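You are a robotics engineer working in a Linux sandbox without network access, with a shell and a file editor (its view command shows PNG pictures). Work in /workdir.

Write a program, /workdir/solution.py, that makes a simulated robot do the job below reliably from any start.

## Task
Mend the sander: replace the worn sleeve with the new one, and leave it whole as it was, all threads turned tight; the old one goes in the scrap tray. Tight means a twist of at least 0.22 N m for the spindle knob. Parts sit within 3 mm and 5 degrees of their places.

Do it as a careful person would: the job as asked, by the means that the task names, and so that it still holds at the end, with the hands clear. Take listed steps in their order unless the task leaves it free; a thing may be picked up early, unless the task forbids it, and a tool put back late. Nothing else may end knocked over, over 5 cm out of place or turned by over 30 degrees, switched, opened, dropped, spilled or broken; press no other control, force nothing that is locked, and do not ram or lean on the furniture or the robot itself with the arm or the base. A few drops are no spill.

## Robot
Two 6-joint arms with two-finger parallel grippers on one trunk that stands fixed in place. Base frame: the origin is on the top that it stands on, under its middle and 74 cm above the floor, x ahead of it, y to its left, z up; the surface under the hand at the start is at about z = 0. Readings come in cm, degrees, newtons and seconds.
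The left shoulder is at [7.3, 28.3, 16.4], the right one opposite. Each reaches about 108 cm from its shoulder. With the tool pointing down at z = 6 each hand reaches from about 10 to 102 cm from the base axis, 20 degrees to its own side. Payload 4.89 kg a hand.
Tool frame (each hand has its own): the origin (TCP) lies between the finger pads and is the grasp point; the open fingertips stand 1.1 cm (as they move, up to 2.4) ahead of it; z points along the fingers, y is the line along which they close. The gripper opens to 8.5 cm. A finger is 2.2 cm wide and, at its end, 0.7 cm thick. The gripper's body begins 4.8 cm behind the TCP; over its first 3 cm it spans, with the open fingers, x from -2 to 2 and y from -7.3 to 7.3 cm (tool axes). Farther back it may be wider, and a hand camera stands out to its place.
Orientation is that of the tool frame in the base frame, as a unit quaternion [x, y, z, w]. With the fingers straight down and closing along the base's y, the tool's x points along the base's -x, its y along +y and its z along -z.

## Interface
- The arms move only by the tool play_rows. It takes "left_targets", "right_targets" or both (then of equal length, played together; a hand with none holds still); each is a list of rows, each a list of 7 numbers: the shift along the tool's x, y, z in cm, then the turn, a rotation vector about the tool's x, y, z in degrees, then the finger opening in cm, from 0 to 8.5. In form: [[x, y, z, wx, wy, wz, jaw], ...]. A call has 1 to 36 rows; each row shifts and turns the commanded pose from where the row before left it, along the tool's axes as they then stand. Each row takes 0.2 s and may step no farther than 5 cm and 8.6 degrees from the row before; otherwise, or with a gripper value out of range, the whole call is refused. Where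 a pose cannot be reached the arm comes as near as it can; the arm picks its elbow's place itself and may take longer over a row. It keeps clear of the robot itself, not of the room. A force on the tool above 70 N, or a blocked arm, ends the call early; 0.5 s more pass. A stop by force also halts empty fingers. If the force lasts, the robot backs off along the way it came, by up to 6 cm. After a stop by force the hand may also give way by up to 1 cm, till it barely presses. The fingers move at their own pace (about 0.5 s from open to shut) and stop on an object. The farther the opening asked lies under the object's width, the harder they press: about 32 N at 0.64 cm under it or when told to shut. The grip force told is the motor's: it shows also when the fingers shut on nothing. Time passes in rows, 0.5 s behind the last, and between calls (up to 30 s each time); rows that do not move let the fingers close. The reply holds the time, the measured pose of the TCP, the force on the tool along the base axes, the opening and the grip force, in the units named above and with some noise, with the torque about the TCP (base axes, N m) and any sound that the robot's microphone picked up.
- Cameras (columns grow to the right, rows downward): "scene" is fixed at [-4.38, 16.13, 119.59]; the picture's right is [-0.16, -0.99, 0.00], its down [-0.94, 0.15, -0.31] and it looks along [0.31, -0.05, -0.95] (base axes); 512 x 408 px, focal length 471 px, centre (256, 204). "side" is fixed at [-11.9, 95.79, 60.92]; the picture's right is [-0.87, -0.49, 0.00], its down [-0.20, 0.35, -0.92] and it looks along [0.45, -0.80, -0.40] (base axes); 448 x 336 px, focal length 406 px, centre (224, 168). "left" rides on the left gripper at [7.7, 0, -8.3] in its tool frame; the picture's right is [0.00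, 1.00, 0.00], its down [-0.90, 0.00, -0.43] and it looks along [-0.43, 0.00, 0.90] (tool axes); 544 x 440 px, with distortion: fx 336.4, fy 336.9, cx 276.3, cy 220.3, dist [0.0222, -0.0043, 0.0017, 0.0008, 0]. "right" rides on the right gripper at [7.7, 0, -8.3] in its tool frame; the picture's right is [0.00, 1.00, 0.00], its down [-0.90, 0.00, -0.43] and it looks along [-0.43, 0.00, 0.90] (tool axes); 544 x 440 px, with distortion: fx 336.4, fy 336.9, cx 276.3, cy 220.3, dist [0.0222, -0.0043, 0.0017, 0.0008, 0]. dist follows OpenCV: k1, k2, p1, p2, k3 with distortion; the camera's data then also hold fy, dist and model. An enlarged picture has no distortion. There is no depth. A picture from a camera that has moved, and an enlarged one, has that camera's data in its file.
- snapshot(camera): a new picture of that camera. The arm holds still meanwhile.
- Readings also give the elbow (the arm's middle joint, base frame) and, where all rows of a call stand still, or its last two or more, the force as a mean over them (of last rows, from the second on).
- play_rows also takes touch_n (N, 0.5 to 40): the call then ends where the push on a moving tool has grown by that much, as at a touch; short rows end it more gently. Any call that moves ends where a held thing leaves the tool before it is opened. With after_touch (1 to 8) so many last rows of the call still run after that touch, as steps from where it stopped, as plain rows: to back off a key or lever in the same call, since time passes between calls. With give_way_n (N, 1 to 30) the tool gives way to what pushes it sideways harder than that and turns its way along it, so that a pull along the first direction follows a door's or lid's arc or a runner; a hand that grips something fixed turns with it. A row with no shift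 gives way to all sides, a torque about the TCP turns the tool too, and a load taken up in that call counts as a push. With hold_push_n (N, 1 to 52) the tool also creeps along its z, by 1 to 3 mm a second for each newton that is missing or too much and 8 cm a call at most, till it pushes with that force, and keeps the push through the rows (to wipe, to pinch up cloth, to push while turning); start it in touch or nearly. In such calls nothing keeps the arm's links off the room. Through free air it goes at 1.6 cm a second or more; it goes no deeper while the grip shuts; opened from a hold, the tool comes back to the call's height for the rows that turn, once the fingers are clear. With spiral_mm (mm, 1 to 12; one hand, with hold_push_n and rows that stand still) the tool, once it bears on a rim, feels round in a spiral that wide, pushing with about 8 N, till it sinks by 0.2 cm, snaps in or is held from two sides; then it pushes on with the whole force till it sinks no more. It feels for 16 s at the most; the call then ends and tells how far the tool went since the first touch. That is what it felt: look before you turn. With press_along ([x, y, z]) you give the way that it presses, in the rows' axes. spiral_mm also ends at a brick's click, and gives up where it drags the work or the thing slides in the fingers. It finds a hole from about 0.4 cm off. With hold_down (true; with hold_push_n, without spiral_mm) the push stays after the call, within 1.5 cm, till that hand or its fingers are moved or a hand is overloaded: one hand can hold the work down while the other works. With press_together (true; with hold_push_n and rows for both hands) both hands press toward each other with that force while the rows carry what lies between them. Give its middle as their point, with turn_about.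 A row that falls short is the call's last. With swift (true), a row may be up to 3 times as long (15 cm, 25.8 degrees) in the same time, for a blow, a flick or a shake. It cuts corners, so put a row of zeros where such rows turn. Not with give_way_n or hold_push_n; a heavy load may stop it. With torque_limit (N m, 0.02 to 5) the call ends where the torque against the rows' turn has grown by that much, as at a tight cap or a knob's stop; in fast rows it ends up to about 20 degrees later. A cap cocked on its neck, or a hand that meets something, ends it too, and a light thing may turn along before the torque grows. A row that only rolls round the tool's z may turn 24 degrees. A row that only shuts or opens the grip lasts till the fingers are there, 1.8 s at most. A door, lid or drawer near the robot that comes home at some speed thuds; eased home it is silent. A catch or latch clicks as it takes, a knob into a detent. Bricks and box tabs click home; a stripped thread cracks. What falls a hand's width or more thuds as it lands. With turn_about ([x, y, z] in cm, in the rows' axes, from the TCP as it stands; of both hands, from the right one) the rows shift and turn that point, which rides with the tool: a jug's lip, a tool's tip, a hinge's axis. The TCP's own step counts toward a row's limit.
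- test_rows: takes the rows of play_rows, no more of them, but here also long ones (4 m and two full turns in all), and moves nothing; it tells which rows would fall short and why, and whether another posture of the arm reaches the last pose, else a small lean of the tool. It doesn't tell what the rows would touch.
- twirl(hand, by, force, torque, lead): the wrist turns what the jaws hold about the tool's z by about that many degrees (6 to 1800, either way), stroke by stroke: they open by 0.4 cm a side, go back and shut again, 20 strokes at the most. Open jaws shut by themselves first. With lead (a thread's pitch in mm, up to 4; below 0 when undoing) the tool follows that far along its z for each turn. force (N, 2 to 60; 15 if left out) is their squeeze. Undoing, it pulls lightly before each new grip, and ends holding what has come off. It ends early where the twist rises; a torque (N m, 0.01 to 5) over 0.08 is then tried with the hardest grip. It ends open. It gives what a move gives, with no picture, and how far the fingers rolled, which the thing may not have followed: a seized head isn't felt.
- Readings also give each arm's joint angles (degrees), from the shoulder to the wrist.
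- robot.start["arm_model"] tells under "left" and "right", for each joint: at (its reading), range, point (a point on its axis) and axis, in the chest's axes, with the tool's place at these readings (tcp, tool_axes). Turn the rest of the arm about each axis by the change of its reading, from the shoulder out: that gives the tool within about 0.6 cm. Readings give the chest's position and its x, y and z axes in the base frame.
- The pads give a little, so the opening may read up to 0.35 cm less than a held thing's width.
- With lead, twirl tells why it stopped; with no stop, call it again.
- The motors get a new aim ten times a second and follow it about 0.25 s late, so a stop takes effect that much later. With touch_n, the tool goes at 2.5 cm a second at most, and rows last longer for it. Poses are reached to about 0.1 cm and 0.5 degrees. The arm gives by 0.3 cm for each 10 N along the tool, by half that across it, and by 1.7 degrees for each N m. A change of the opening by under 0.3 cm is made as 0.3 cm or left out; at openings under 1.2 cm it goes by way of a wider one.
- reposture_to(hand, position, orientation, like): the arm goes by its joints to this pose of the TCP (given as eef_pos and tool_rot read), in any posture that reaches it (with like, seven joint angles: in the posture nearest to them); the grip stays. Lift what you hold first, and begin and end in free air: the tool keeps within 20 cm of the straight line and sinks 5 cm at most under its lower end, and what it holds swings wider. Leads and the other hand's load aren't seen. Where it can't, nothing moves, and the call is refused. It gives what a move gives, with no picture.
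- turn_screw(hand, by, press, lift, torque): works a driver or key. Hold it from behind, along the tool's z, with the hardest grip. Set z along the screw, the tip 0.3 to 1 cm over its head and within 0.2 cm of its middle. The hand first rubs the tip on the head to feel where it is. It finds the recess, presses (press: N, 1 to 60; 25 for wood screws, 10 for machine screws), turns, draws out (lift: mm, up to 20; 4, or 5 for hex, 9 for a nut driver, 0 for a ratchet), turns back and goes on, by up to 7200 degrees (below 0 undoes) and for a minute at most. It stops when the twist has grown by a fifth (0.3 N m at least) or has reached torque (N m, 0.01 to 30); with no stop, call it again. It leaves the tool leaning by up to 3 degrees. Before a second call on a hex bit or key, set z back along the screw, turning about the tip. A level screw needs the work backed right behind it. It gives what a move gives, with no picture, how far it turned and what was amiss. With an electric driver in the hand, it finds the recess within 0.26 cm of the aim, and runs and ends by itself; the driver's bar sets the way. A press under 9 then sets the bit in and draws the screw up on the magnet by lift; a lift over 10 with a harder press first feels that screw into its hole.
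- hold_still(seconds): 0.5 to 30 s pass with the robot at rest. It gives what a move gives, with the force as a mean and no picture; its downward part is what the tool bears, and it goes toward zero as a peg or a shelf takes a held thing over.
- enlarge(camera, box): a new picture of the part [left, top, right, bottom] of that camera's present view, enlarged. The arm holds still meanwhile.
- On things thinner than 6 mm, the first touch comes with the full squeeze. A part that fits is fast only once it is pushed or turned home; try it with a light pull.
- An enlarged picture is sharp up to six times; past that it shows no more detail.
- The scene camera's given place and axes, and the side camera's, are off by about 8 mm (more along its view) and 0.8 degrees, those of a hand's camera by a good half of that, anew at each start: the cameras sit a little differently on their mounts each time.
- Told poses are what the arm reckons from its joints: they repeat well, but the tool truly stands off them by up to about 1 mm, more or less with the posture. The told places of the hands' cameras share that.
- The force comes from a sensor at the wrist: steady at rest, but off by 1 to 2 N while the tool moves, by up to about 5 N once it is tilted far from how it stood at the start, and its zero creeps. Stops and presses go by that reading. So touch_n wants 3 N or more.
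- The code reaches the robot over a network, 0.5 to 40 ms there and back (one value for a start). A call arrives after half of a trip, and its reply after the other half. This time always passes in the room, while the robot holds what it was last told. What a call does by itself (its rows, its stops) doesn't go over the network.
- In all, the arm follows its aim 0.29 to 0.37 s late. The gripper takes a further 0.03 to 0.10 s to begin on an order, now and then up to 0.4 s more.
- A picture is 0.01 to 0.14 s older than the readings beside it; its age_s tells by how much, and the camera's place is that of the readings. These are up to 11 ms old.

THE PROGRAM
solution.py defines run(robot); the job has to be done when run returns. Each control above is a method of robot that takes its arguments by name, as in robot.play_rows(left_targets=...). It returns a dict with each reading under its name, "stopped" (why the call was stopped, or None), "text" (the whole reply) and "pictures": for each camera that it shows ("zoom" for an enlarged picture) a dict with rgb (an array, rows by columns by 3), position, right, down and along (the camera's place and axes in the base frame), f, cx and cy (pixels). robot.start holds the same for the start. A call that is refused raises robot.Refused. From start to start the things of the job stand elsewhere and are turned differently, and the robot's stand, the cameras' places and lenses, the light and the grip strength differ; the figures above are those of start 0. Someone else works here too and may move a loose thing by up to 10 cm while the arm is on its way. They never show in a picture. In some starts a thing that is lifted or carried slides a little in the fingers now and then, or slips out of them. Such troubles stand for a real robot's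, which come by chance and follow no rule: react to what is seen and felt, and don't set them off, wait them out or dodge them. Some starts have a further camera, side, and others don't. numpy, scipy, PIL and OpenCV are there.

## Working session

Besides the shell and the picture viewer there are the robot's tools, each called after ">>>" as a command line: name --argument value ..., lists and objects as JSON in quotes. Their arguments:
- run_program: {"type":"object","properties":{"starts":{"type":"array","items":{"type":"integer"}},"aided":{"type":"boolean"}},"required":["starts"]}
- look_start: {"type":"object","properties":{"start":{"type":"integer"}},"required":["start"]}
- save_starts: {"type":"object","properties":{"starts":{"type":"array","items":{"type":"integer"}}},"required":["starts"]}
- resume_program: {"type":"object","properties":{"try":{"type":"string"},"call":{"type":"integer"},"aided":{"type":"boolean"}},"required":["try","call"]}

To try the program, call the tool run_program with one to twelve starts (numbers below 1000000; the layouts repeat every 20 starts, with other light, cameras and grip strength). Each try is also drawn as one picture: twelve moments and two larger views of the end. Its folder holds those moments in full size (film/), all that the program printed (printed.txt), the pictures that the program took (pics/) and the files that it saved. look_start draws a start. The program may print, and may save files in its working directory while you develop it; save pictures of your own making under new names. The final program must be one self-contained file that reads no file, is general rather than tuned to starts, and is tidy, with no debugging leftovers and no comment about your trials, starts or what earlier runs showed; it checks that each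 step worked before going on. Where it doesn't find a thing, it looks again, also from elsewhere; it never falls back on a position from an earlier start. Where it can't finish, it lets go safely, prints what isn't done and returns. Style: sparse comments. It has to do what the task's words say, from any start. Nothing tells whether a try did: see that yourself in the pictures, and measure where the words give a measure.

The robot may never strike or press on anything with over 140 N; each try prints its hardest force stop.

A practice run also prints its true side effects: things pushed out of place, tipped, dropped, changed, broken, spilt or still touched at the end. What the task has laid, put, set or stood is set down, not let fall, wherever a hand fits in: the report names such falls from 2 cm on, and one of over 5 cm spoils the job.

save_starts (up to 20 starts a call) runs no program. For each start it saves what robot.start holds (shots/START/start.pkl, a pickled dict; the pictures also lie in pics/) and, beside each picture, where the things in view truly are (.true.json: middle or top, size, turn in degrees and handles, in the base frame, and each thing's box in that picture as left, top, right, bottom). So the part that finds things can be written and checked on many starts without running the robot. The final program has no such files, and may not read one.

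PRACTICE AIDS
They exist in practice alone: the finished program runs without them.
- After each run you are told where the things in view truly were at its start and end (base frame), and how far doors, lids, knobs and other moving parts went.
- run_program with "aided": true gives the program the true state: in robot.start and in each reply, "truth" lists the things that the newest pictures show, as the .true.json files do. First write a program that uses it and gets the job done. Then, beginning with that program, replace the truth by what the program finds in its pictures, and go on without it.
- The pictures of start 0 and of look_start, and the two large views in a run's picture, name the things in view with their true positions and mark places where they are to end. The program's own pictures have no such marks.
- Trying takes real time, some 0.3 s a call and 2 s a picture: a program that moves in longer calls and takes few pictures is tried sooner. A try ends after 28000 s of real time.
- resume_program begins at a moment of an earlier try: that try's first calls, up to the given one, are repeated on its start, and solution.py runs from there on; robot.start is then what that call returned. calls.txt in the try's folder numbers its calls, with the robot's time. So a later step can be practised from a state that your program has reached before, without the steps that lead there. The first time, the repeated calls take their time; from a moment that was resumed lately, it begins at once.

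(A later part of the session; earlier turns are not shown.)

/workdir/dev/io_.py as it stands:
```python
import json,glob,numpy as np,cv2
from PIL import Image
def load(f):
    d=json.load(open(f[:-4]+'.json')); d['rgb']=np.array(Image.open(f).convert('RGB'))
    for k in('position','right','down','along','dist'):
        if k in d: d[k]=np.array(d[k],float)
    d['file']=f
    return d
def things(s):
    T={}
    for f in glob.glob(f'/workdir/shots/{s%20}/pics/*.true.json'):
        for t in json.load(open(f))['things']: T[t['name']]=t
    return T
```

```bash
cd /workdir; cat src/50_job.py
```

```text
# ---------------------------------------------------------------- the job

PITCH = .125
TIGHT = .36
NUDGES = [(0, 0), (0, 0), (.13, 0), (-.13, 0), (0, .13), (0, -.13), (.2, .2), (-.2, -.2), (.2, -.2), (-.2, .2)]
ALL_YAWS = range(-180, 180, 15)


class Job:
    def __init__(self, robot):
        readings = dict(robot.start)
        self.arms = [Arm(robot, hand, readings) for hand in ('right', 'left')]
        self.active = None
        upright, lying = ('y', 0), ('y', 90)
        self.guard = Part('guard', GUARD, TABLE_TOP, 2.3, (2.2, 0, 15.8), 1.75, (4.5, 0),
                          [upright, ('y', 103), ('y', -78), ('x', 90), ('x', -90)], is_round=False)
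        self.knob = Part('knob', KNOB, KNOB_SEAT, 2.3, (0, 0, 3.2), 3.3, (5, 0), [upright], small=True)
        self.washer = Part('washer', WASHER, WASHER_SEAT, 3.7, (0, 0, 2.9), 2.3, (4.2, 0), [upright], small=True)
        self.worn, self.new = (Part(name, shape, SLEEVE_SEAT, 8, (0, 0, 7.8), 4.15, (6.3, 4), [upright, lying])
                               for name, shape in (('worn sleeve', WORN_SLEEVE), ('new sleeve', NEW_SLEEVE)))
        self.new.seated = False
        self.parts = [self.guard, self.knob, self.washer, self.worn, self.new]
        self.bench = Bench(self.parts)

    # ---- moving about

    def route(self, arm, goal):
        """Up, across and down, no higher than what stands between asks for."""
        start = arm.pose
        heights = self.bench.heights(skip=[arm.held])
        turn, z = arm.turn(start, goal), max(start.p[2], goal.p[2])
        lift = 0
        for t in np.linspace(0, 1, 15):
            for R in (rot('z', turn * t) @ start.R, rot('z', turn * (t - 1)) @ goal.R):
                between = Pose(at(start.p + t * (goal.p - start.p), z), R)
                lift = max(lift, self.bench.lift_needed(heights, arm.discs(between, arm.jaw or 3)))
        return [Pose(at(start.p, z + lift), start.R), Pose(at(goal.p, z + lift), goal.R), goal]

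    def travel(self, arm, goal):
        up, across, _ = self.route(arm, goal)
        for extra in (0, 8, 16):
            if arm.can(up.moved(extra * UP), across.moved(extra * UP), goal):
                for pose in (up.moved(extra * UP), across.moved(extra * UP), goal):
                    arm.go(pose)
                return True
        return False

    def reach(self, arm, goal):
        if not self.travel(arm, goal):
            raise Setback(f'the {arm.hand} arm has no way there')

    def park(self, arm):
        place = at(arm.base * [1, 1.05] + [32, 0], 48)
        if norm(arm.pose.p - place) > 3:
            self.reach(arm, tool_pose(place, arm.heading(place) + np.clip(arm.twist(arm.pose), -90, 90)))

    def use(self, arm):
        """Make this the working arm: the other one stands aside."""
        if self.active is not arm:
            self.park(next(other for other in self.arms if other is not arm))
            self.active = arm
        if self.bench.sander and not arm.sander:
            self.study_sander(arm)

    def roomiest(self, arm, poses, part, most=np.inf):
        """Of these poses of the tool, a reachable one with room round the hand and little to turn."""
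        heights = self.bench.heights(skip=[part])
        now = arm.twist(arm.pose)
        ranked = []
        for pose in poses:
            crowding = self.bench.crowding(heights, arm.discs(pose, part.opened)[:11])
            if abs(arm.twist(pose)) < MAX_TWIST - 8 and crowding < most:
                ranked.append((crowding + abs(arm.twist(pose) - now) / 400 + abs(arm.twist(pose)) / 600, pose))
        for _, pose in sorted(ranked, key=lambda entry: entry[0])[:8]:
            if arm.can(*self.route(arm, pose)):
                return pose
        return None

    # ---- looking for things

    def glance(self, arm):
        view = arm.look()
        if arm.held:
            return view.without((arm.pose @ arm.grip)(arm.held.shape.points))
        self.bench.note(view)
        return view

    def views_of(self, arm, point, height):
        for twist in (0, 90, -90):
            yaw = arm.heading(point) + wrap(np.clip(arm.twist(arm.pose), -70, 70) + twist)
            back = rot('z', yaw)[:, 0] * (.3 * (height + 8.3) - 7.7)
            if self.travel(arm, tool_pose(point + height * UP - back, yaw)):
                yield self.glance(arm)

    def lookouts(self, arm):
        side = np.sign(arm.base[1])
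        for x, y, yaw in ((30, 2, 0), (34, 28, 0), (34, 26, -140), (48, 12, -90), (46, 40, 90), (50, 0, -170)):
            if self.travel(arm, tool_pose([x, side * y, 48], side * yaw)):
                yield self.glance(arm)

    def recognise(self, view, shape, turns, overlap_wanted, skip=None):
        """The pose of a loose thing of this shape in the view, or None."""
        bench, best, best_score = self.bench, None, 0
        for part in self.parts:
            if part.pose and part is not skip:
                view = view.without(part.pose(part.shape.points))
        for level in (0, TABLE_TOP):
            shown = view.without(bench.sander(RING.points if level else TABLE.points * [1.04, 1.04, 1]))
            for overlap, pose in sightings(shown, shape, turns, level):
                middle = pose(shape.middle)
                if overlap < overlap_wanted or abs(bench.level(middle) - level) > 1:
                    continue
                if not level and not bench.in_tray(middle) and bench.near_free(middle, 14) < .25:
                    continue
                pose, support = fit([shown], [shape], pose, (1, 1, .15, 1.5, 1.5, 10))
                if support > .6 and overlap * support ** 2 > best_score:
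                    best, best_score = pose, overlap * support ** 2
        return best

    def searching(self, near):
        """Views about a point, then of the whole bench, from either arm."""
        arms = sorted(self.arms, key=lambda arm: arm is not self.active)
        for arm in arms:
            self.use(arm)
            if arm.held:
                yield self.glance(arm)
            if near is not None:
                yield from self.views_of(arm, at(near, self.bench.level(near) + 4), 34)
            yield from self.lookouts(arm)
            if arm.held:
                return

    def search(self, part, near, views=()):
        part.pose = None
        for view in itertools.chain(views, self.searching(near)):
            pose = self.recognise(view, part.shape, part.turns, .35 if part.small else .6)
            if pose:
                part.pose, part.seated = pose, False
                self.bench.explain(pose(part.shape.points))
                return
        raise Failed(f'the {part.name} is nowhere to be seen')

    def find_tray(self, views=()):
        near = self.bench.tray.p if self.bench.tray else None
        for view in itertools.chain(views, self.searching(near)):
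            pose = self.recognise(view, TRAY, [rot('z', yaw) for yaw in range(0, 180, 15)], .82)
            if pose:
                self.bench.tray = pose
                self.bench.explain(pose(TRAY_RIM))
                return
        raise Failed('the scrap tray is nowhere to be seen')

    def find_sander(self):
        for arm in self.arms:
            self.use(arm)
            for view in self.lookouts(arm):
                for overlap, pose in sightings(view, GUARD, self.guard.turns[:24], TABLE_TOP):
                    pose, support = fit([view], [GUARD], pose, (1, 1, .5, 1, 1, 10))
                    if overlap > .75 and support > .6:
                        self.set_sander(Pose(at(pose.p, 0), rot('z', pose.yaw)))
                        return [view, *self.study_sander(arm)]
        raise Failed('the sander is nowhere to be seen')

    def set_sander(self, pose):
        self.bench.sander = pose
        for part in self.parts:
            if part.seated:
                part.pose = pose.moved(part.seat * UP)

    def study_sander(self, arm):
        """Look from all round; that fixes both the spindle's place and the camera's true mount."""
        top = next((part for part in self.parts if part.seated), None)
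        shapes = [TABLE] + ([] if top is self.guard else [RING])
        if top and top is not self.washer:
            shapes.append(top.shape.raised(top.seat))
        sander, views, close = arm.sander or self.bench.sander, [], []
        way = -1 if arm.twist(arm.pose) > 0 else 1
        for height in (36 if top is self.guard else 29, 42):
            for twist, extra in ((-150, 0), (-50, 4), (50, 0), (150, 4)):
                place = at(sander([2 if top is self.guard else 0, 0, 0]), height + extra)
                if self.travel(arm, tool_pose(place, arm.heading(place) + way * twist)):
                    views.append(self.glance(arm))
                    if top is self.knob:
                        close.append(arm.look(zoom_on=sander([0, 0, 21])))
            way = -way
            if len(views) < 3:
                continue
            loose = dict(slack=(1, 1, 0, 0, 0, 2), mount_slack=(.5, .5, .7, .6, .6, .6))
            pose, support = fit(views, shapes, sander, reaches=(24, 16, 12, 8, 5, 3), **loose)
            pose, support = fit(views + close, shapes, pose, reaches=(5, 3, 2, 2), **loose)
            if support > .55:
                arm.sander = pose
                self.set_sander(pose)
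                for view in views:
                    self.bench.note(view)
                return views
        raise Failed('the sander could not be measured')

    def confirm(self, arm, part, close=False):
        """Measure the part again where it should be; tells whether it is there."""
        view = arm.look(part.middle() if close and part.small else None)
        pose, support = fit([view], [part.shape], part.pose, (.5, .5, .1, 1, 1, 4))
        if support > .5:
            part.pose = pose
        return support > .5

    def inspect(self, arm):
        """Measure how the held part sits in the fingers; gives its pose."""
        part, tool = arm.held, arm.pose
        if arm.read('opening') < part.width - .5:
            raise Dropped('the fingers are empty')
        expected = tool @ arm.grip
        view = arm.look(part.middle(expected) if part.small else None)
        best, best_support = None, .35
        for slide in np.array([0, 1, -1, 2, -2, 3, 4, 5, 6, -3]) * (.2 if part.small else .4):
            pose, support = fit([view], [part.shape], expected.moved(-slide * UP),
                                (.3, .1, .5, 1, 3, 2), axes=tool.R)
            if support > best_support + .03:
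                best, best_support = pose, support
            if support > .7:
                break
        if best is None:
            raise Dropped('it is not to be seen between the fingers')
        arm.grip, part.pose = tool.inv @ best, best
        return best

    # ---- taking and putting

    def grasps(self, part, pose):
        yaws = ALL_YAWS if part.is_round else [pose.yaw + 180]
        return [tool_pose(pose(part.grasp), yaw) for yaw in yaws]

    def close_on(self, arm, part):
        arm.set_jaw(part.shut)
        if abs(arm.read('opening') - part.width) > .45 or arm.read('grasp_force') < 2:
            arm.set_jaw(part.opened)
            return False
        arm.held, arm.grip = part, arm.pose.inv @ part.pose
        self.inspect(arm)
        return True

    def take(self, arm, part, tool):
        """Close the hand on the part at this pose of the tool; tells whether it was still there."""
        grasp = part.pose.inv(tool.p)
        arm.set_jaw(part.opened)
        self.reach(arm, tool.moved(5 * UP))
        if not part.seated:
            yaw = part.pose.yaw
            if not self.confirm(arm, part):
                return False
            tool = Pose(part.pose(grasp), rot('z', 0 if part.is_round else part.pose.yaw - yaw) @ tool.R)
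        arm.go(tool.moved(4.5 * UP), fine=True)
        if not arm.feel(-4.4 * UP, 6, step=.5):
            arm.go(tool, fine=True)
            if (part.seated or self.confirm(arm, part, close=True)) and norm(part.pose(grasp) - tool.p) < .5:
                if self.close_on(arm, part):
                    return True
        arm.go(arm.pose.moved(5 * UP))
        return False

    def pick(self, part, arms):
        for _ in range(5):
            for arm in arms:
                self.use(arm)
                if part.seated:
                    self.set_sander(arm.sander)
                if part.pose.tilt > 20:
                    raise Failed(f'the {part.name} has fallen over')
                if part is self.knob and part.seated:
                    place = part.pose(part.grasp)
                    tool = tool_pose(place, arm.heading(place) - MAX_TWIST)
                else:
                    tool = self.roomiest(arm, self.grasps(part, part.pose), part)
                if tool:
                    break
            else:
                raise Failed(f'the {part.name} is out of reach')
            if self.take(arm, part, tool):
                self.draw_off(arm) if part.seated else arm.go(arm.pose.moved(2 * UP), step=1)
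                self.inspect(arm)
                return arm
            if not part.seated:
                self.search(part, part.middle())
        raise Failed(f'the {part.name} could not be gripped')

    def draw_off(self, arm):
        part = arm.held
        if part is self.knob:
            self.unscrew(arm)
        elif arm.feel(2.5 * UP, 12, step=.5):
            raise Setback('it is stuck')
        if part is self.worn and self.drum_came_along(arm):
            raise Setback('the drum came up with it')
        self.inspect(arm)
        clear = arm.sander.moved((part.seat + part.entry + 1) * UP)
        arm.go(arm.pose.moved((clear.p[2] - part.pose.p[2]) * UP), step=1.5)
        part.seated = False
        if part is self.guard:
            arm.go(arm.pose.moved(10 * arm.sander.R[:, 0]))

    def drum_came_along(self, arm):
        pose = self.inspect(arm)
        view = arm.look()
        points = pose(circle(1.5, 7.6))
        far = points[(points - pose.p) @ arm.pose.R[:, 0] < -.7]
        return view.sample(view.tones['grey'], view.project(far)[None]).mean() > .6

    def free_place(self, arm):
        """A pose on the bench for the held part, near the sander and with room all round."""
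        part, bench = arm.held, self.bench
        room = cv2.distanceTransform((bench.heights(skip=[part]) == 0).astype(np.uint8), cv2.DIST_L2, 5)
        radius = norm(part.shape.points[:, :2] - part.shape.middle[:2]).max()
        from_base = norm(bench.xy - arm.base)
        cost = norm(bench.xy - bench.sander.p[:2]) - np.minimum(room - radius, 6) + .3 * np.maximum(from_base - 45, 0)
        for other in self.parts:
            if other is not part and other.pose and not other.seated:
                cost += 2 * np.maximum(15 - norm(bench.xy - other.middle()[:2]), 0)
        cost[(room < radius + 1.5) | (from_base < 29) | (from_base > 65) | (bench.xy[..., 0] < 15)] = np.inf
        for most in (1.5, 6):
            left = cost.copy()
            for _ in range(30):
                if not np.isfinite(left.min()):
                    break
                xy = bench.xy[np.unravel_index(left.argmin(), left.shape)]
                left[norm(bench.xy - xy) < 3] = np.inf
                tool = self.roomiest(arm, self.holding(arm, xy, 0), part, most)
                if tool:
                    return tool @ arm.grip
        raise Failed(f'there is no room on the bench for the {part.name}')

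    def holding(self, arm, xy, level):
        """Poses of the tool that stand the held part on that level."""
        return [resting(arm.held.shape, rot('z', yaw), xy, level) @ arm.grip.inv for yaw in ALL_YAWS]

    def set_down(self, arm, place):
        part = arm.held
        self.reach(arm, place.moved(3 * UP) @ arm.grip.inv)
        self.inspect(arm)
        arm.go(place.moved(1.2 * UP) @ arm.grip.inv, step=1)
        arm.feel(-1.8 * UP, 3.5, step=.3)
        if abs(self.inspect(arm).p[2] - place.p[2]) > .45:
            self.bench.free[norm(self.bench.xy - place.p[:2]) < 3] = False
            arm.go(arm.pose.moved(3 * UP))
            raise Setback('it does not stand on the surface')
        self.release(arm)

    def release(self, arm):
        arm.let_go(arm.held.opened)
        arm.go(arm.pose.moved(5 * UP), step=1.5)

    def lay_aside(self, arm):
        part = arm.held
        self.set_down(arm, self.free_place(arm))
        if not self.confirm(arm, part):
            self.search(part, part.middle())

    def scrap(self, arm):
        bench = self.bench
        for _ in range(4):
            tool = self.roomiest(arm, self.holding(arm, bench.tray.p[:2], .4), self.worn)
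            if not tool:
                raise Setback('the tray is out of reach')
            self.reach(arm, tool.moved(6 * UP))
            self.inspect(arm)
            aim = bench.tray.p
            pose, support = fit([self.glance(arm)], [TRAY], bench.tray, (1, 1, .1, 0, 0, 5), reaches=(20, 12, 8, 5, 3, 2))
            if support > .5:
                bench.tray = pose
            else:
                self.find_tray()
            if norm(bench.tray.p - aim) < 1:
                break
        self.set_down(arm, resting(WORN_SLEEVE, rot('z', (tool @ arm.grip).yaw), bench.tray.p[:2], .4))
        if not (self.confirm(arm, self.worn) and bench.in_tray(self.worn.middle())):
            raise Setback('it is not to be seen in the tray')

    def slide_on(self, arm):
        """Lower the held part onto its seat; the knob only as far as the thread's start."""
        part, sander = arm.held, arm.sander
        seat = sander.moved(part.seat * UP)
        if part.is_round:
            tool = self.roomiest(arm, self.holding(arm, seat.p[:2], part.seat + part.entry), part)
            if not tool:
                raise Setback('the spindle is out of reach')
            yaw = arm.heading(seat.p) + MAX_TWIST if part is self.knob else tool.yaw
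            seat = Pose(seat.p, rot('z', yaw - arm.grip.inv.yaw))
        entry = seat.moved(part.entry * UP)
        if part is self.guard:
            self.reach(arm, entry.moved(sander.R @ [10, 0, 1]) @ arm.grip.inv)
            self.inspect(arm)
            arm.go(entry.moved(UP) @ arm.grip.inv, step=2)
        else:
            self.reach(arm, entry.moved(1.5 * UP) @ arm.grip.inv)
        for nudge in NUDGES:
            self.inspect(arm)
            arm.go(entry.moved(at(nudge, 0)) @ arm.grip.inv, step=1, fine=True)
            arm.feel(-(part.entry + .4) * UP, 4.5, step=.4)
            height = self.inspect(arm).p[2] - seat.p[2]
            if height < (1.25 if part is self.knob else .22):
                part.seated = True
                return
            arm.go(arm.pose.moved((part.entry - height) * UP), step=1)
        raise Setback('it does not go onto its seat')

    def refit(self, arm):
        part = arm.held
        self.slide_on(arm)
        if part is self.knob:
            self.screw_in(arm)
        self.release(arm)
        if part is not self.washer:
            seat = arm.sander.moved(part.seat * UP)
            pose, support = fit([arm.look()], [part.shape], part.pose, (.3, .3, .3, 1, 1, 2))
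            if support < .5 or norm(pose.p - seat.p) > .3 or pose.tilt > 4:
                raise Setback('it did not stay on its seat')

    # ---- the knob's thread

    def regrip(self, arm, twist, height):
        """Open, roll to that twist of the wrist and shut again on the knob, which stands so high above its seat."""
        place = arm.sander(self.knob.grasp + (KNOB_SEAT + height) * UP)
        arm.let_go(4.4)
        arm.roll(twist - arm.twist(arm.pose))
        arm.go(tool_pose(place, arm.heading(place) + twist), fine=True)
        self.knob.pose = arm.sander.moved((KNOB_SEAT + height) * UP)
        if not self.close_on(arm, self.knob):
            raise Setback('it is not on the spindle')

    def unscrew(self, arm):
        stroke = 2 * MAX_TWIST
        for _ in range(14):
            arm.roll(stroke, rise=PITCH * stroke / 360)
            height = self.inspect(arm).p[2] - KNOB_SEAT
            if height > .5 and not arm.feel(.6 * UP, 5, step=.15):
                return
            self.regrip(arm, -MAX_TWIST, height)
        raise Failed('the knob does not come off')

    def screw_in(self, arm):
        for _ in range(16):
            height = self.inspect(arm).p[2] - KNOB_SEAT
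            stroke, idle = arm.twist(arm.pose) + MAX_TWIST, arm.read('moment')[2]
            pace = 23.5 if height > .3 else 8
            if arm.roll(-stroke, rise=-PITCH * stroke / 360, pace=pace, torque_limit=.12):
                while arm.twist(arm.pose) > 2 - MAX_TWIST:
                    torque = arm.read('moment')[2] - idle
                    if torque > TIGHT:
                        if self.inspect(arm).p[2] - KNOB_SEAT > .2:
                            raise Setback('it is tight before it is home')
                        return
                    arm.roll(-1.5 if torque > .06 else -8)
            self.regrip(arm, MAX_TWIST, self.inspect(arm).p[2] - KNOB_SEAT)
        raise Failed('the knob does not tighten')

    # ---- the whole

    def recover(self, part, dropped):
        arm = self.active
        near = part.middle() if part.pose else None
        if arm.held and not dropped:
            if part.seated:
                arm.feel(-(part.pose.p[2] - part.seat + .3) * UP, 4.5)
                self.release(arm)
            else:
                self.lay_aside(arm)
            return
        if arm.held:
            near = (arm.pose @ arm.grip)(part.shape.middle)
        arm.let_go(WIDE_OPEN if dropped else part.opened)
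        arm.go(arm.pose.moved(6 * UP))
        self.search(part, near)

    def handle(self, part, deliver, arms):
        for _ in range(5):
            try:
                return deliver(self.pick(part, arms))
            except Setback as trouble:
                print(f'{part.name}: {trouble}; trying again')
                self.recover(part, isinstance(trouble, Dropped))
        raise Failed(f'the {part.name} could not be handled')

    def nearest(self, point):
        return sorted(self.arms, key=lambda arm: norm(arm.base - point[:2]))

    def prepare(self):
        views = self.find_sander()
        views += itertools.islice(self.lookouts(self.active), 1, 3)
        self.search(self.new, None, views)
        self.find_tray(views)

    def take_knob_off(self, arms):
        self.use(arms[0])
        self.study_sander(arms[0])
        self.handle(self.knob, self.lay_aside, arms)

    def steps(self):
        yield 'find the sander, the new sleeve and the tray', self.prepare
        arms = self.nearest(self.new.pose.p)
        yield 'take the guard off', lambda: self.handle(self.guard, self.lay_aside, arms)
        yield 'take the knob off', lambda: self.take_knob_off(arms)
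        yield 'take the washer off', lambda: self.handle(self.washer, self.lay_aside, arms)
        yield 'scrap the worn sleeve', lambda: self.handle(self.worn, self.scrap, self.nearest(self.bench.tray.p))
        for part in (self.new, self.washer, self.knob, self.guard):
            yield f'fit the {part.name}', lambda: self.handle(part, self.refit, arms)


def run(robot):
    job = Job(robot)
    try:
        for name, step in job.steps():
            step()
        print('The sander is mended.')
    except (Failed, Setback, robot.Refused) as trouble:
        print(f'Not done: {name} and what follows ({trouble}).')
    job.park(job.active)
```

```bash
cd /workdir; cat dev/hooks.py; cat dev/dbg.py; tail -40 runs/013_start1/log.txt; ls runs/013_start1/pics | tail -30
```

```text
# ======== dev hooks (not part of the final program)
import pickle as _pk, traceback as _tb
np.set_printoptions(precision=2, suppress=True, linewidth=200)
_LOG = []; _V = []; _T = {}; _J = []
def _t(): return _J[0].arms[0].readings['t'] if _J else 0
def _log(*a): _LOG.append('%6.1f ' % _t() + ' '.join(str(x) for x in a))
def _pp(p): return 'None' if p is None else '%s y%.1f t%.1f' % (p.p, p.yaw, p.tilt)
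class _R:
    def __init__(s, r): s.r = r; s.n = 0; s.start = r.start; s.Refused = r.Refused
    def __getattr__(s, k):
        def f(**kw):
            s.n += 1
            o = getattr(s.r, k)(**kw)
            if k in ('snapshot', 'enlarge'):
                _T.clear(); _T.update({t['name']: t for t in o.get('truth', [])})
            elif k == 'play_rows':
                h = 'right' if 'right_targets' in kw else 'left'
                ex = [l[:160] for l in o['text'].split('\n') if not l.startswith(('left_', 'right_', 'chest', 't:', 'right joints', 'left joints', 'stopped in', 'head pan'))]
                rows = kw[h + '_targets']
                _LOG.append('%6.1f    #%d %s n%d %s p%s F%s M%.3f op%s g%s %s %s' % (o['t'], s.n, h[0], len(rows), {a: b for a, b in kw.items() if 'targets' not in a} or '', o[h + '_eef_pos'], o[h + '_force'], o[h + '_moment'][2], o[h + '_opening'], o[h + '_grasp_force'], (o['stopped'] or '')[-50:], ex or ''))
            elif k == 'test_rows' and 'fall short' in o['text']: _log('   #%d cannot' % s.n, o['text'][:200].replace('\n', ' '))
            return o
        return f
_look = Arm.look
def _look2(s, zoom_on=None):
    v = _look(s, zoom_on); v.n = s.robot.n
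    _V.append(dict(n=v.n, hand=s.hand, zoom=zoom_on is not None, tool=(v.tool.p, v.tool.R), opening=float(s.read('opening')), mount=(s.camera.mount.p, s.camera.mount.R), cast=s.camera.cast, truth=dict(_T), fits=[]))
    return v
Arm.look = _look2
_NAMES = {id(GUARD): 'spindle guard', id(KNOB): 'spindle knob', id(WASHER): 'collar washer', id(NEW_SLEEVE): 'new sleeve', id(WORN_SLEEVE): 'worn sleeve', id(TRAY): 'scrap'}
_fit = fit
def fit(views, shapes, pose, slack, **kw):
    p, sup = _fit(views, shapes, pose, slack, **kw)
    name = _NAMES.get(id(shapes[0]), 'sander'); who = _tb.extract_stack(limit=2)[0].name; err = ''
    rec = [r for r in _V if r['n'] == views[0].n][0]
    rec['fits'].append((name, who, (pose.p, pose.R), (p.p, p.R), float(sup)))
    t = rec['truth'].get(name)
    if t and 'centre' in t: err = 'ERR %s tilt %s' % (p(shapes[0].middle) - t['centre'], t['tilt'])
    if name == 'sander': err = 'mount %s %s' % (views[0].camera.mount.p, Rotation.from_matrix(views[0].camera.mount.R).as_rotvec(degrees=True))
    _log('  fit', who, name, 'v%d' % views[0].n, 'sup %.2f' % sup, _pp(p), 'd', p.p - pose.p, err)
    return p, sup
def _wrap(name):
    f = getattr(Job, name)
    def g(s, *a, **k):
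        _log('>', name, *[getattr(x, 'name', None) or getattr(x, 'hand', None) or (_pp(x) if isinstance(x, Pose) else '') for x in a])
        o = f(s, *a, **k)
        if isinstance(o, (Pose, bool, np.bool_)): _log('<', name, _pp(o) if isinstance(o, Pose) else o)
        if name == 'free_place': _MAPS.append(s.bench.heights())
        return o
    setattr(Job, name, g)
_MAPS = []
for _n in 'study_sander search find_tray take draw_off drum_came_along free_place set_down scrap slide_on screw_in unscrew recover stand_up flip'.split():
    if hasattr(Job, _n): _wrap(_n)
_init = Job.__init__
def _init2(s, r): _init(s, r); _J[:] = [s]
Job.__init__ = _init2
_print = print
def print(*a): _log('PRINT', *a); _print('%.0fs' % _t(), *a)
_run = run
def run(robot):
    try: _run(_R(robot))
    except Exception: _log(_tb.format_exc()); _print(_tb.format_exc()[-900:])
    finally:
        open('log.txt', 'w').write('\n'.join(_LOG) + '\n'); _pk.dump(dict(views=_V, maps=_MAPS), open('views.pkl', 'wb'))
import sys,glob; sys.path.insert(0,'/workdir/dev')
from io_ import *
for f in sorted(glob.glob('/workdir/src/[1-4]*.py')): exec(compile(open(f).read(),f,'exec'))
CAM_IN_TOOL=Pose([7.7,0,-8.3],Rotation.from_matrix(np.c_[[0,1,0],[-.903,0,-.4296],[-.4296,0,.903]]).as_matrix())
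def view(f,cam,opening=8.5):
    p=load(f)
    told=Pose(p['position'],Rotation.from_matrix(np.c_[p['right'],p['down'],p['along']]).as_matrix())
    v=View(p,cam,told@CAM_IN_TOOL.inv,opening); v.file=f; return v
def overlay(v,shapes,pose,crop=None,scale=2,clear=False):
    im=cv2.resize(np.clip(v.rgb,0,255).astype(np.uint8),None,fx=scale,fy=scale,interpolation=cv2.INTER_CUBIC)
    if clear:
        c=cv2.resize(v.clear,None,fx=scale,fy=scale,interpolation=cv2.INTER_NEAREST)
        cs,_=cv2.findContours(c,cv2.RETR_LIST,cv2.CHAIN_APPROX_NONE);cv2.drawContours(im,cs,-1,(0,255,255),1)
    allp=[]
    for s in shapes:
        for P,N,t,sg in expected_edges(v,s,pose):
            uv=v.project(P);allp.append(uv)
            off,w=find_edges(v,P,N,t,sg,3)
            for (a,b),o,ww in zip(uv,off,w):
                cv2.circle(im,(int((a+.5)*scale-.5+.5),int((b+.5)*scale-.5+.5)),1 if scale>1.5 else 0,(0,255,0) if abs(o)<1.2 and ww>.5 else (0,80,255),-1)
    if crop and allp:
        a=np.concatenate(allp);m=((a.min(0)+a.max(0))/2*scale).astype(int)
        x0=int(np.clip(m[0]-crop//2,0,max(0,im.shape[1]-crop)));y0=int(np.clip(m[1]-crop//2,0,max(0,im.shape[0]-crop)))
        im=im[y0:y0+crop,x0:x0+crop]
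    return im
def sheet(ims,cols,out='/tmp/m.png',labels=None):
    h=max(i.shape[0] for i in ims);w=max(i.shape[1] for i in ims)
    M=np.zeros((h*((len(ims)+cols-1)//cols),w*min(cols,len(ims)),3),np.uint8)
    for k,i in enumerate(ims):
        M[k//cols*h:k//cols*h+i.shape[0],k%cols*w:k%cols*w+i.shape[1]]=i
        if labels: cv2.putText(M,str(labels[k]),(k%cols*w+3,k//cols*h+14),0,.45,(255,255,0))
    Image.fromarray(M).save(out)
def pics(run,kind='*'): return sorted(glob.glob(f'/workdir/runs/{run}/pics/*_{kind}.png'))
np.set_printoptions(precision=3,suppress=True,linewidth=170)
 262.9    #239 l n1  p[28.1, -3.99, 29.08] F[0.3, 0.3, 0.0] M0.030 op8.52 g0.1  
 263.8    #242 l n1  p[28.13, -3.97, 32.93] F[0.2, -0.2, -0.2] M0.010 op8.52 g0.0  
 267.0    #243 l n13  p[28.11, -3.99, 33.14] F[0.2, 0.5, -0.5] M0.010 op8.52 g0.0  
 267.0   fit study_sander sander v232 sup 0.96 [28.04 -3.83  0.  ] y-0.0 t0.0 d [-0.15  0.14  0.  ] mount [-0.04  0.2   0.12] [ 0.24 -0.21 -0.06]
 267.0   fit study_sander sander v232 sup 0.95 [28.04 -3.83  0.  ] y-0.0 t0.0 d [-0. -0.  0.] mount [-0.02  0.24  0.12] [ 0.3  -0.25 -0.09]
 268.9    #246 l n5  p[28.14, -3.98, 49.17] F[0.2, 0.5, 0.0] M0.000 op8.52 g0.1  
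 271.5    #247 l n10  p[30.66, 0.38, 49.12] F[0.2, -0.1, -0.3] M0.000 op8.52 g0.1  
 271.5   fit recognise collar washer v248 sup 0.29 [ 49.37 -38.35   0.  ] y0.1 t0.0 d [0.33 0.01 0.  ] ERR [ 21.07 -34.35 -19.  ] tilt 0
 271.5   fit recognise collar washer v248 sup 0.00 [ 61.98 -51.29   0.  ] y0.0 t0.0 d [ 0.19 -0.02  0.  ] ERR [ 33.68 -47.29 -19.  ] tilt 0
 274.6    #250 l n12  p[23.77, -1.61, 49.21] F[0.3, 0.1, -0.1] M0.010 op8.52 g0.0  
 274.6   fit recognise collar washer v251 sup 0.33 [ 48.91 -38.24   0.  ] y0.0 t0.0 d [-0.02 -0.02  0.  ] ERR [ 20.61 -34.24 -19.  ] tilt 0
 277.7    #253 l n11  p[30.42, 0.48, 49.21] F[0.2, 0.4, 0.0] M0.020 op8.52 g0.0  
 277.7   fit recognise collar washer v254 sup 0.08 [28.55 16.33 -0.  ] y-0.1 t0.0 d [ 0.06 -0.12 -0.  ] ERR [  0.25  20.33 -19.  ] tilt 0
 277.7   fit recognise collar washer v254 sup 0.27 [ 49.31 -38.31   0.  ] y0.0 t0.1 d [ 0.26 -0.01  0.  ] ERR [ 21.01 -34.31 -19.  ] tilt 0
 281.5    #256 l n15  p[30.01, 2.01, 49.25] F[-0.1, -0.4, -0.3] M0.020 op8.52 g0.0  
 282.3    #257 l n1  p[30.02, 2.02, 47.92] F[0.1, -0.2, 0.2] M0.020 op8.52 g0.1  
 282.3   fit recognise collar washer v258 sup 0.27 [ 15.13 -36.21   0.  ] y0.3 t0.0 d [-0.31 -0.19  0.  ] ERR [-13.17 -32.21 -19.  ] tilt 0
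 282.3   fit recognise collar washer v258 sup 0.28 [ 49.01 -38.52   0.  ] y-0.1 t0.1 d [ 0.1  -0.05  0.  ] ERR [ 20.71 -34.52 -19.  ] tilt 0
 284.4    #260 l n7  p[33.92, 27.96, 47.98] F[0.2, -0.2, 0.2] M0.010 op8.52 g0.0  
 288.8    #263 l n18  p[34.0, 25.97, 48.02] F[0.0, 0.3, 0.4] M0.010 op8.52 g0.0  
 288.8   fit recognise collar washer v264 sup 0.40 [23.12 62.6   0.  ] y-0.3 t0.0 d [0.14 0.38 0.  ] ERR [ -5.18  66.6  -19.  ] tilt 0
 288.8   fit recognise collar washer v264 sup 0.00 [ 9.93 62.72  0.  ] y0.0 t0.0 d [-0.04  0.18  0.  ] ERR [-18.37  66.72 -19.  ] tilt 0
 288.8   fit recognise collar washer v264 sup 0.31 [ 8.56 46.25  0.  ] y0.1 t0.0 d [-0.26 -0.11  0.  ] ERR [-19.74  50.25 -19.  ] tilt 0
 288.8   fit recognise collar washer v264 sup 0.29 [ 9.76 38.11  0.  ] y0.2 t0.0 d [-0.06 -0.26  0.  ] ERR [-18.54  42.11 -19.  ] tilt 0
 290.9    #266 l n7  p[48.07, 12.08, 48.04] F[-0.2, 0.3, -0.4] M0.010 op8.52 g0.1  
 290.9   fit recognise collar washer v267 sup 0.22 [ 1.9   0.06 -0.01] y0.1 t0.0 d [ 0.37  0.15 -0.01] ERR [-26.4    4.06 -19.01] tilt 0
 290.9   fit recognise collar washer v267 sup 0.00 [-3.4  -5.41  0.  ] y-0.0 t0.0 d [0. 0. 0.] ERR [-31.7   -1.41 -19.  ] tilt 0
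 290.9   fit recognise collar washer v267 sup 0.35 [ 49.25 -38.44  -0.  ] y0.1 t0.0 d [ 0.42  0.12 -0.  ] ERR [ 20.95 -34.44 -19.  ] tilt 0
 296.3    #269 l n23  p[46.01, 39.99, 47.99] F[0.1, 0.2, 0.3] M0.020 op8.52 g0.1  
 296.3   fit recognise collar washer v270 sup 0.08 [29.25 26.02 -0.  ] y0.0 t0.0 d [ 0.18 -0.14 -0.  ] ERR [  0.95  30.02 -19.  ] tilt 0
 296.3   fit recognise collar washer v270 sup 0.24 [ 8.4  35.83 -0.01] y0.0 t0.0 d [ 0.36 -0.63 -0.01] ERR [-19.9   39.83 -19.01] tilt 0
 296.3   fit recognise collar washer v270 sup 0.29 [ 7.62 46.63  0.  ] y-0.1 t0.0 d [0.01 0.4  0.  ] ERR [-20.68  50.64 -19.  ] tilt 0
 303.7    #272 l n33  p[50.05, 0.05, 47.88] F[-0.1, 0.3, 0.7] M0.020 op8.52 g0.0  
 303.7   fit recognise collar washer v273 sup 0.32 [ 49.32 -38.66  -0.01] y-0.3 t0.1 d [ 0.4   0.09 -0.01] ERR [ 21.02 -34.66 -19.01] tilt 0
 303.7   fit recognise collar washer v273 sup 0.26 [ 7.95 48.83 -0.01] y-0.1 t0.0 d [ 0.3   0.05 -0.01] ERR [-20.35  52.83 -19.01] tilt 0
 303.7   fit recognise collar washer v273 sup 0.51 [ 8.53 38.93 -0.01] y-0.3 t0.0 d [ 0.22 -0.15 -0.01] ERR [-19.77  42.93 -19.01] tilt 0
 303.7   fit recognise collar washer v273 sup 0.00 [-7.29 52.29  0.  ] y-0.0 t0.0 d [0. 0. 0.] ERR [-35.59  56.29 -19.  ] tilt 0
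 303.7 PRINT Not done: take the washer off and what follows (the washer is nowhere to be seen).
 307.3    #275 l n14  p[37.68, 43.98, 47.83] F[0.2, -0.1, 0.4] M0.000 op8.52 g0.1  
 308.1    #276 l n1  p[38.07, 44.19, 47.97] F[0.2, 0.1, 0.2] M0.000 op8.52 g0.1  
254_right.json
254_right.png
258_right.json
258_right.png
264_left.json
264_left.png
269_left.json
269_left.png
273_left.json
273_left.png
277_left.json
277_left.png
281_left.json
281_left.png
285_left.json
285_left.png
288_left.json
288_left.png
292_left.json
292_left.png
295_left.json
295_left.png
298_left.json
298_left.png
302_left.json
302_left.png
305_left.json
305_left.png
308_left.json
308_left.png
```

```bash
cd /workdir; grep -n "take .*washer" runs/013_start1/log.txt; awk '/> take .*washer/{f=1} f{print; n++} n>32{exit}' runs/013_start1/log.txt | cut -c1-220; echo; awk '/> take .*washer/{f=1} f{print; n++} n>22{exit}' runs/013_start4/log.txt | cut -c1-220; cat dev/io_.py; ls runs/013_start1/pics/*zoom.png | tail -5
```

```text
168: 193.3 > take right washer [28.19 -3.97 21.9 ] y120.0 t180.0
267: 303.7 PRINT Not done: take the washer off and what follows (the washer is nowhere to be seen).
 193.3 > take right washer [28.19 -3.97 21.9 ] y120.0 t180.0
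 194.4    #181 r n1  p[28.04, -23.13, 8.18] F[-0.2, -0.4, -0.4] M-0.040 op4.2 g0.0  
 196.1    #183 r n5  p[27.96, -23.12, 26.9] F[0.0, -0.1, -0.4] M-0.010 op4.2 g0.1  
 198.1    #184 r n7  p[28.15, -3.99, 26.85] F[0.0, -0.1, 0.2] M-0.010 op4.2 g0.1  
 198.9    #185 r n1  p[28.24, -4.03, 26.47] F[-0.3, 0.0, 0.4] M0.010 op4.2 g0.0  
 199.8    #186 r n1  p[28.13, -3.92, 26.37] F[0.0, 0.2, -0.1] M-0.010 op4.2 g0.1  
 200.6    #187 r n1  p[28.24, -4.03, 26.38] F[-0.6, 0.2, 0.1] M0.000 op4.2 g0.0  
 201.4    #188 r n1  p[28.15, -3.9, 26.38] F[0.2, 0.6, -0.1] M-0.010 op4.2 g0.0  
 203.8    #189 r n9 {'touch_n': 6} p[28.16, -3.89, 21.99] F[-0.2, 0.2, 0.8] M0.010 op4.2 g0.0  
 204.6    #190 r n1  p[28.14, -4.01, 22.01] F[-0.2, 0.3, 0.5] M0.020 op4.2 g0.0  
 205.4    #191 r n1  p[28.22, -3.98, 21.79] F[-0.4, -0.2, 0.4] M-0.020 op4.2 g0.0  
 206.2    #192 r n1  p[28.14, -4.0, 21.87] F[-0.1, -0.2, -0.2] M0.000 op4.2 g0.1  
 207.0    #193 r n1  p[28.23, -3.89, 21.99] F[-0.5, -0.2, -0.1] M0.000 op4.2 g0.1  
 208.7    #194 r n1  p[28.24, -3.89, 21.99] F[-0.5, 0.4, -0.1] M0.000 op2.32 g29.9  
 208.7   fit inspect collar washer v195 sup 0.24 [28.39 -4.16 19.32] y-0.4 t1.6 d [ 0.21 -0.19  0.32] ERR [ 0.08 -0.14  0.32] tilt 0
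 208.7   fit inspect collar washer v195 sup 0.21 [28.31 -4.07 19.12] y-0.1 t0.7 d [ 0.13 -0.1   0.32] ERR [ 0.02 -0.08  0.12] tilt 0
 208.7   fit inspect collar washer v195 sup 0.21 [28.41 -4.2  19.46] y-0.2 t0.8 d [ 0.22 -0.23  0.26] ERR [ 0.1  -0.19  0.46] tilt 0
 208.7   fit inspect collar washer v195 sup 0.31 [28.25 -3.9  18.61] y-0.4 t0.6 d [0.06 0.07 0.01] ERR [-0.06  0.11 -0.39] tilt 0
 208.7   fit inspect collar washer v195 sup 0.15 [28.34 -4.14 19.54] y-0.4 t1.2 d [ 0.15 -0.17  0.14] ERR [ 0.05 -0.15  0.54] tilt 0
 208.7   fit inspect collar washer v195 sup 0.30 [28.21 -3.86 18.44] y-0.5 t1.5 d [0.02 0.11 0.04] ERR [-0.1   0.16 -0.56] tilt 0
 208.7   fit inspect collar washer v195 sup 0.18 [28.08 -3.82 18.09] y-0.3 t1.7 d [-0.1   0.15 -0.11] ERR [-0.23  0.2  -0.91] tilt 0
 208.7   fit inspect collar washer v195 sup 0.09 [28.21 -4.01 17.92] y-0.3 t0.1 d [ 0.02 -0.04 -0.08] ERR [-0.09 -0.01 -1.08] tilt 0
 208.7   fit inspect collar washer v195 sup 0.09 [28.18 -3.99 17.85] y-0.3 t0.1 d [-0.   -0.02  0.05] ERR [-0.12  0.01 -1.15] tilt 0
 208.7   fit inspect collar washer v195 sup 0.07 [28.17 -3.92 19.58] y-0.4 t0.2 d [-0.02  0.05 -0.02] ERR [-0.13  0.08  0.58] tilt 0
 208.7 PRINT washer: it is not to be seen between the fingers; trying again
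 208.7 > recover washer 
 210.1    #196 r n1  p[28.24, -3.89, 21.99] F[-0.3, 0.1, -0.4] M-0.010 op8.52 g0.0  
 211.1    #197 r n2  p[28.18, -3.96, 27.96] F[0.0, 0.3, -0.4] M-0.030 op8.52 g0.0  
 211.1 > search washer 
 212.9    #199 r n6  p[28.14, -3.91, 49.18] F[-0.1, 0.1, -0.6] M-0.030 op8.52 g0.0  
 213.9    #200 r n2  p[30.13, -8.58, 49.27] F[0.1, 0.6, -0.1] M0.000 op8.52 g0.1  
 217.1    #203 r n12  p[32.71, -2.12, 49.24] F[0.0, 0.0, -0.2] M0.000 op8.52 g0.0  
 217.1   fit recognise collar washer v204 sup 0.25 [42.74 15.55 -0.  ] y0.1 t0.0 d [ 0.37 -0.04 -0.  ] ERR [ 14.44  19.55 -19.  ] tilt 0

 214.7 > take right washer [33.23 10.95 21.9 ] y105.0 t180.0
 215.8    #184 r n1  p[26.98, -7.96, 8.27] F[0.6, 0.0, 0.0] M-0.020 op4.2 g0.0  
 217.6    #186 r n5  p[26.99, -7.96, 26.9] F[0.3, 0.2, 0.4] M0.000 op4.2 g0.0  
 219.3    #187 r n5  p[33.19, 11.02, 26.76] F[-0.1, 0.0, 1.0] M0.000 op4.2 g0.0  
 220.3    #188 r n1  p[33.31, 10.9, 26.46] F[0.2, 0.5, 0.6] M0.010 op4.2 g0.1  
 221.2    #189 r n1  p[33.2, 10.98, 26.46] F[1.1, 0.7, 0.3] M0.000 op4.2 g0.0  
 222.1    #190 r n1  p[33.2, 11.01, 26.32] F[0.6, -0.1, 0.7] M0.000 op4.2 g0.1  
 223.0    #191 r n1  p[33.21, 10.93, 26.45] F[0.3, -0.3, 0.3] M0.010 op4.2 g0.0  
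 225.6    #192 r n9 {'touch_n': 6} p[33.28, 10.93, 22.03] F[-0.2, 0.4, 0.9] M0.010 op4.2 g0.0  
 226.5    #193 r n1  p[33.18, 10.93, 21.93] F[-0.1, 0.0, 1.6] M0.010 op4.2 g0.1  
 227.4    #194 r n1  p[33.27, 10.9, 21.85] F[0.6, 0.2, 0.9] M-0.010 op4.2 g0.0  
 228.3    #195 r n1  p[33.26, 10.91, 21.86] F[1.0, -0.2, 0.8] M-0.020 op4.2 g0.0  
 229.3    #196 r n1  p[33.18, 11.01, 21.93] F[0.6, -0.1, 0.8] M-0.020 op4.2 g0.0  
 230.4    #197 r n1  p[33.2, 11.01, 21.95] F[1.2, 0.3, 1.0] M-0.010 op2.24 g44.6  
 230.4   fit inspect collar washer v198 sup 0.30 [33.19 10.93 19.05] y-0.1 t0.2 d [-0.04 -0.02  0.05] ERR [-0.01 -0.07  0.05] tilt 0
 230.4   fit inspect collar washer v198 sup 0.30 [33.2  10.89 18.83] y0.5 t0.6 d [-0.04 -0.05  0.03] ERR [-0.   -0.11 -0.17] tilt 0
 230.4   fit inspect collar washer v198 sup 0.23 [33.24 10.77 19.38] y-0.2 t1.7 d [ 0.01 -0.18  0.18] ERR [ 0.04 -0.25  0.38] tilt 0
 230.4   fit inspect collar washer v198 sup 0.29 [33.17 10.97 18.58] y0.3 t1.0 d [-0.06  0.02 -0.02] ERR [-0.03 -0.02 -0.42] tilt 0
 230.4   fit inspect collar washer v198 sup 0.23 [33.24 10.76 19.39] y-0.3 t1.6 d [ 0.01 -0.19 -0.01] ERR [ 0.04 -0.26  0.39] tilt 0
 230.4   fit inspect collar washer v198 sup 0.30 [33.17 10.99 18.52] y0.2 t1.5 d [-0.07  0.04  0.12] ERR [-0.04  0.01 -0.48] tilt 0
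 230.4   fit inspect collar washer v198 sup 0.11 [33.23 11.09 18.11] y-0.3 t0.6 d [-0.    0.15 -0.09] ERR [ 0.03  0.09 -0.89] tilt 0
 230.4   fit inspect collar washer v198 sup 0.19 [33.19 10.94 17.98] y-0.1 t0.6 d [-0.05 -0.01 -0.02] ERR [-0.02 -0.05 -1.02] tilt 0
 230.4   fit inspect collar washer v198 sup 0.20 [33.17 10.99 17.85] y-0.1 t1.3 d [-0.06  0.04  0.05] ERR [-0.04  0.01 -1.15] tilt 0
import json,glob,numpy as np,cv2
from PIL import Image
def load(f):
    d=json.load(open(f[:-4]+'.json')); d['rgb']=np.array(Image.open(f).convert('RGB'))
    for k in('position','right','down','along','dist'):
        if k in d: d[k]=np.array(d[k],float)
    d['file']=f
    return d
def things(s):
    T={}
    for f in glob.glob(f'/workdir/shots/{s%20}/pics/*.true.json'):
        for t in json.load(open(f))['things']: T[t['name']]=t
    return T
runs/013_start1/pics/189_zoom.png
runs/013_start1/pics/191_zoom.png
runs/013_start1/pics/197_zoom.png
runs/013_start1/pics/203_zoom.png
runs/013_start1/pics/224_zoom.png
```

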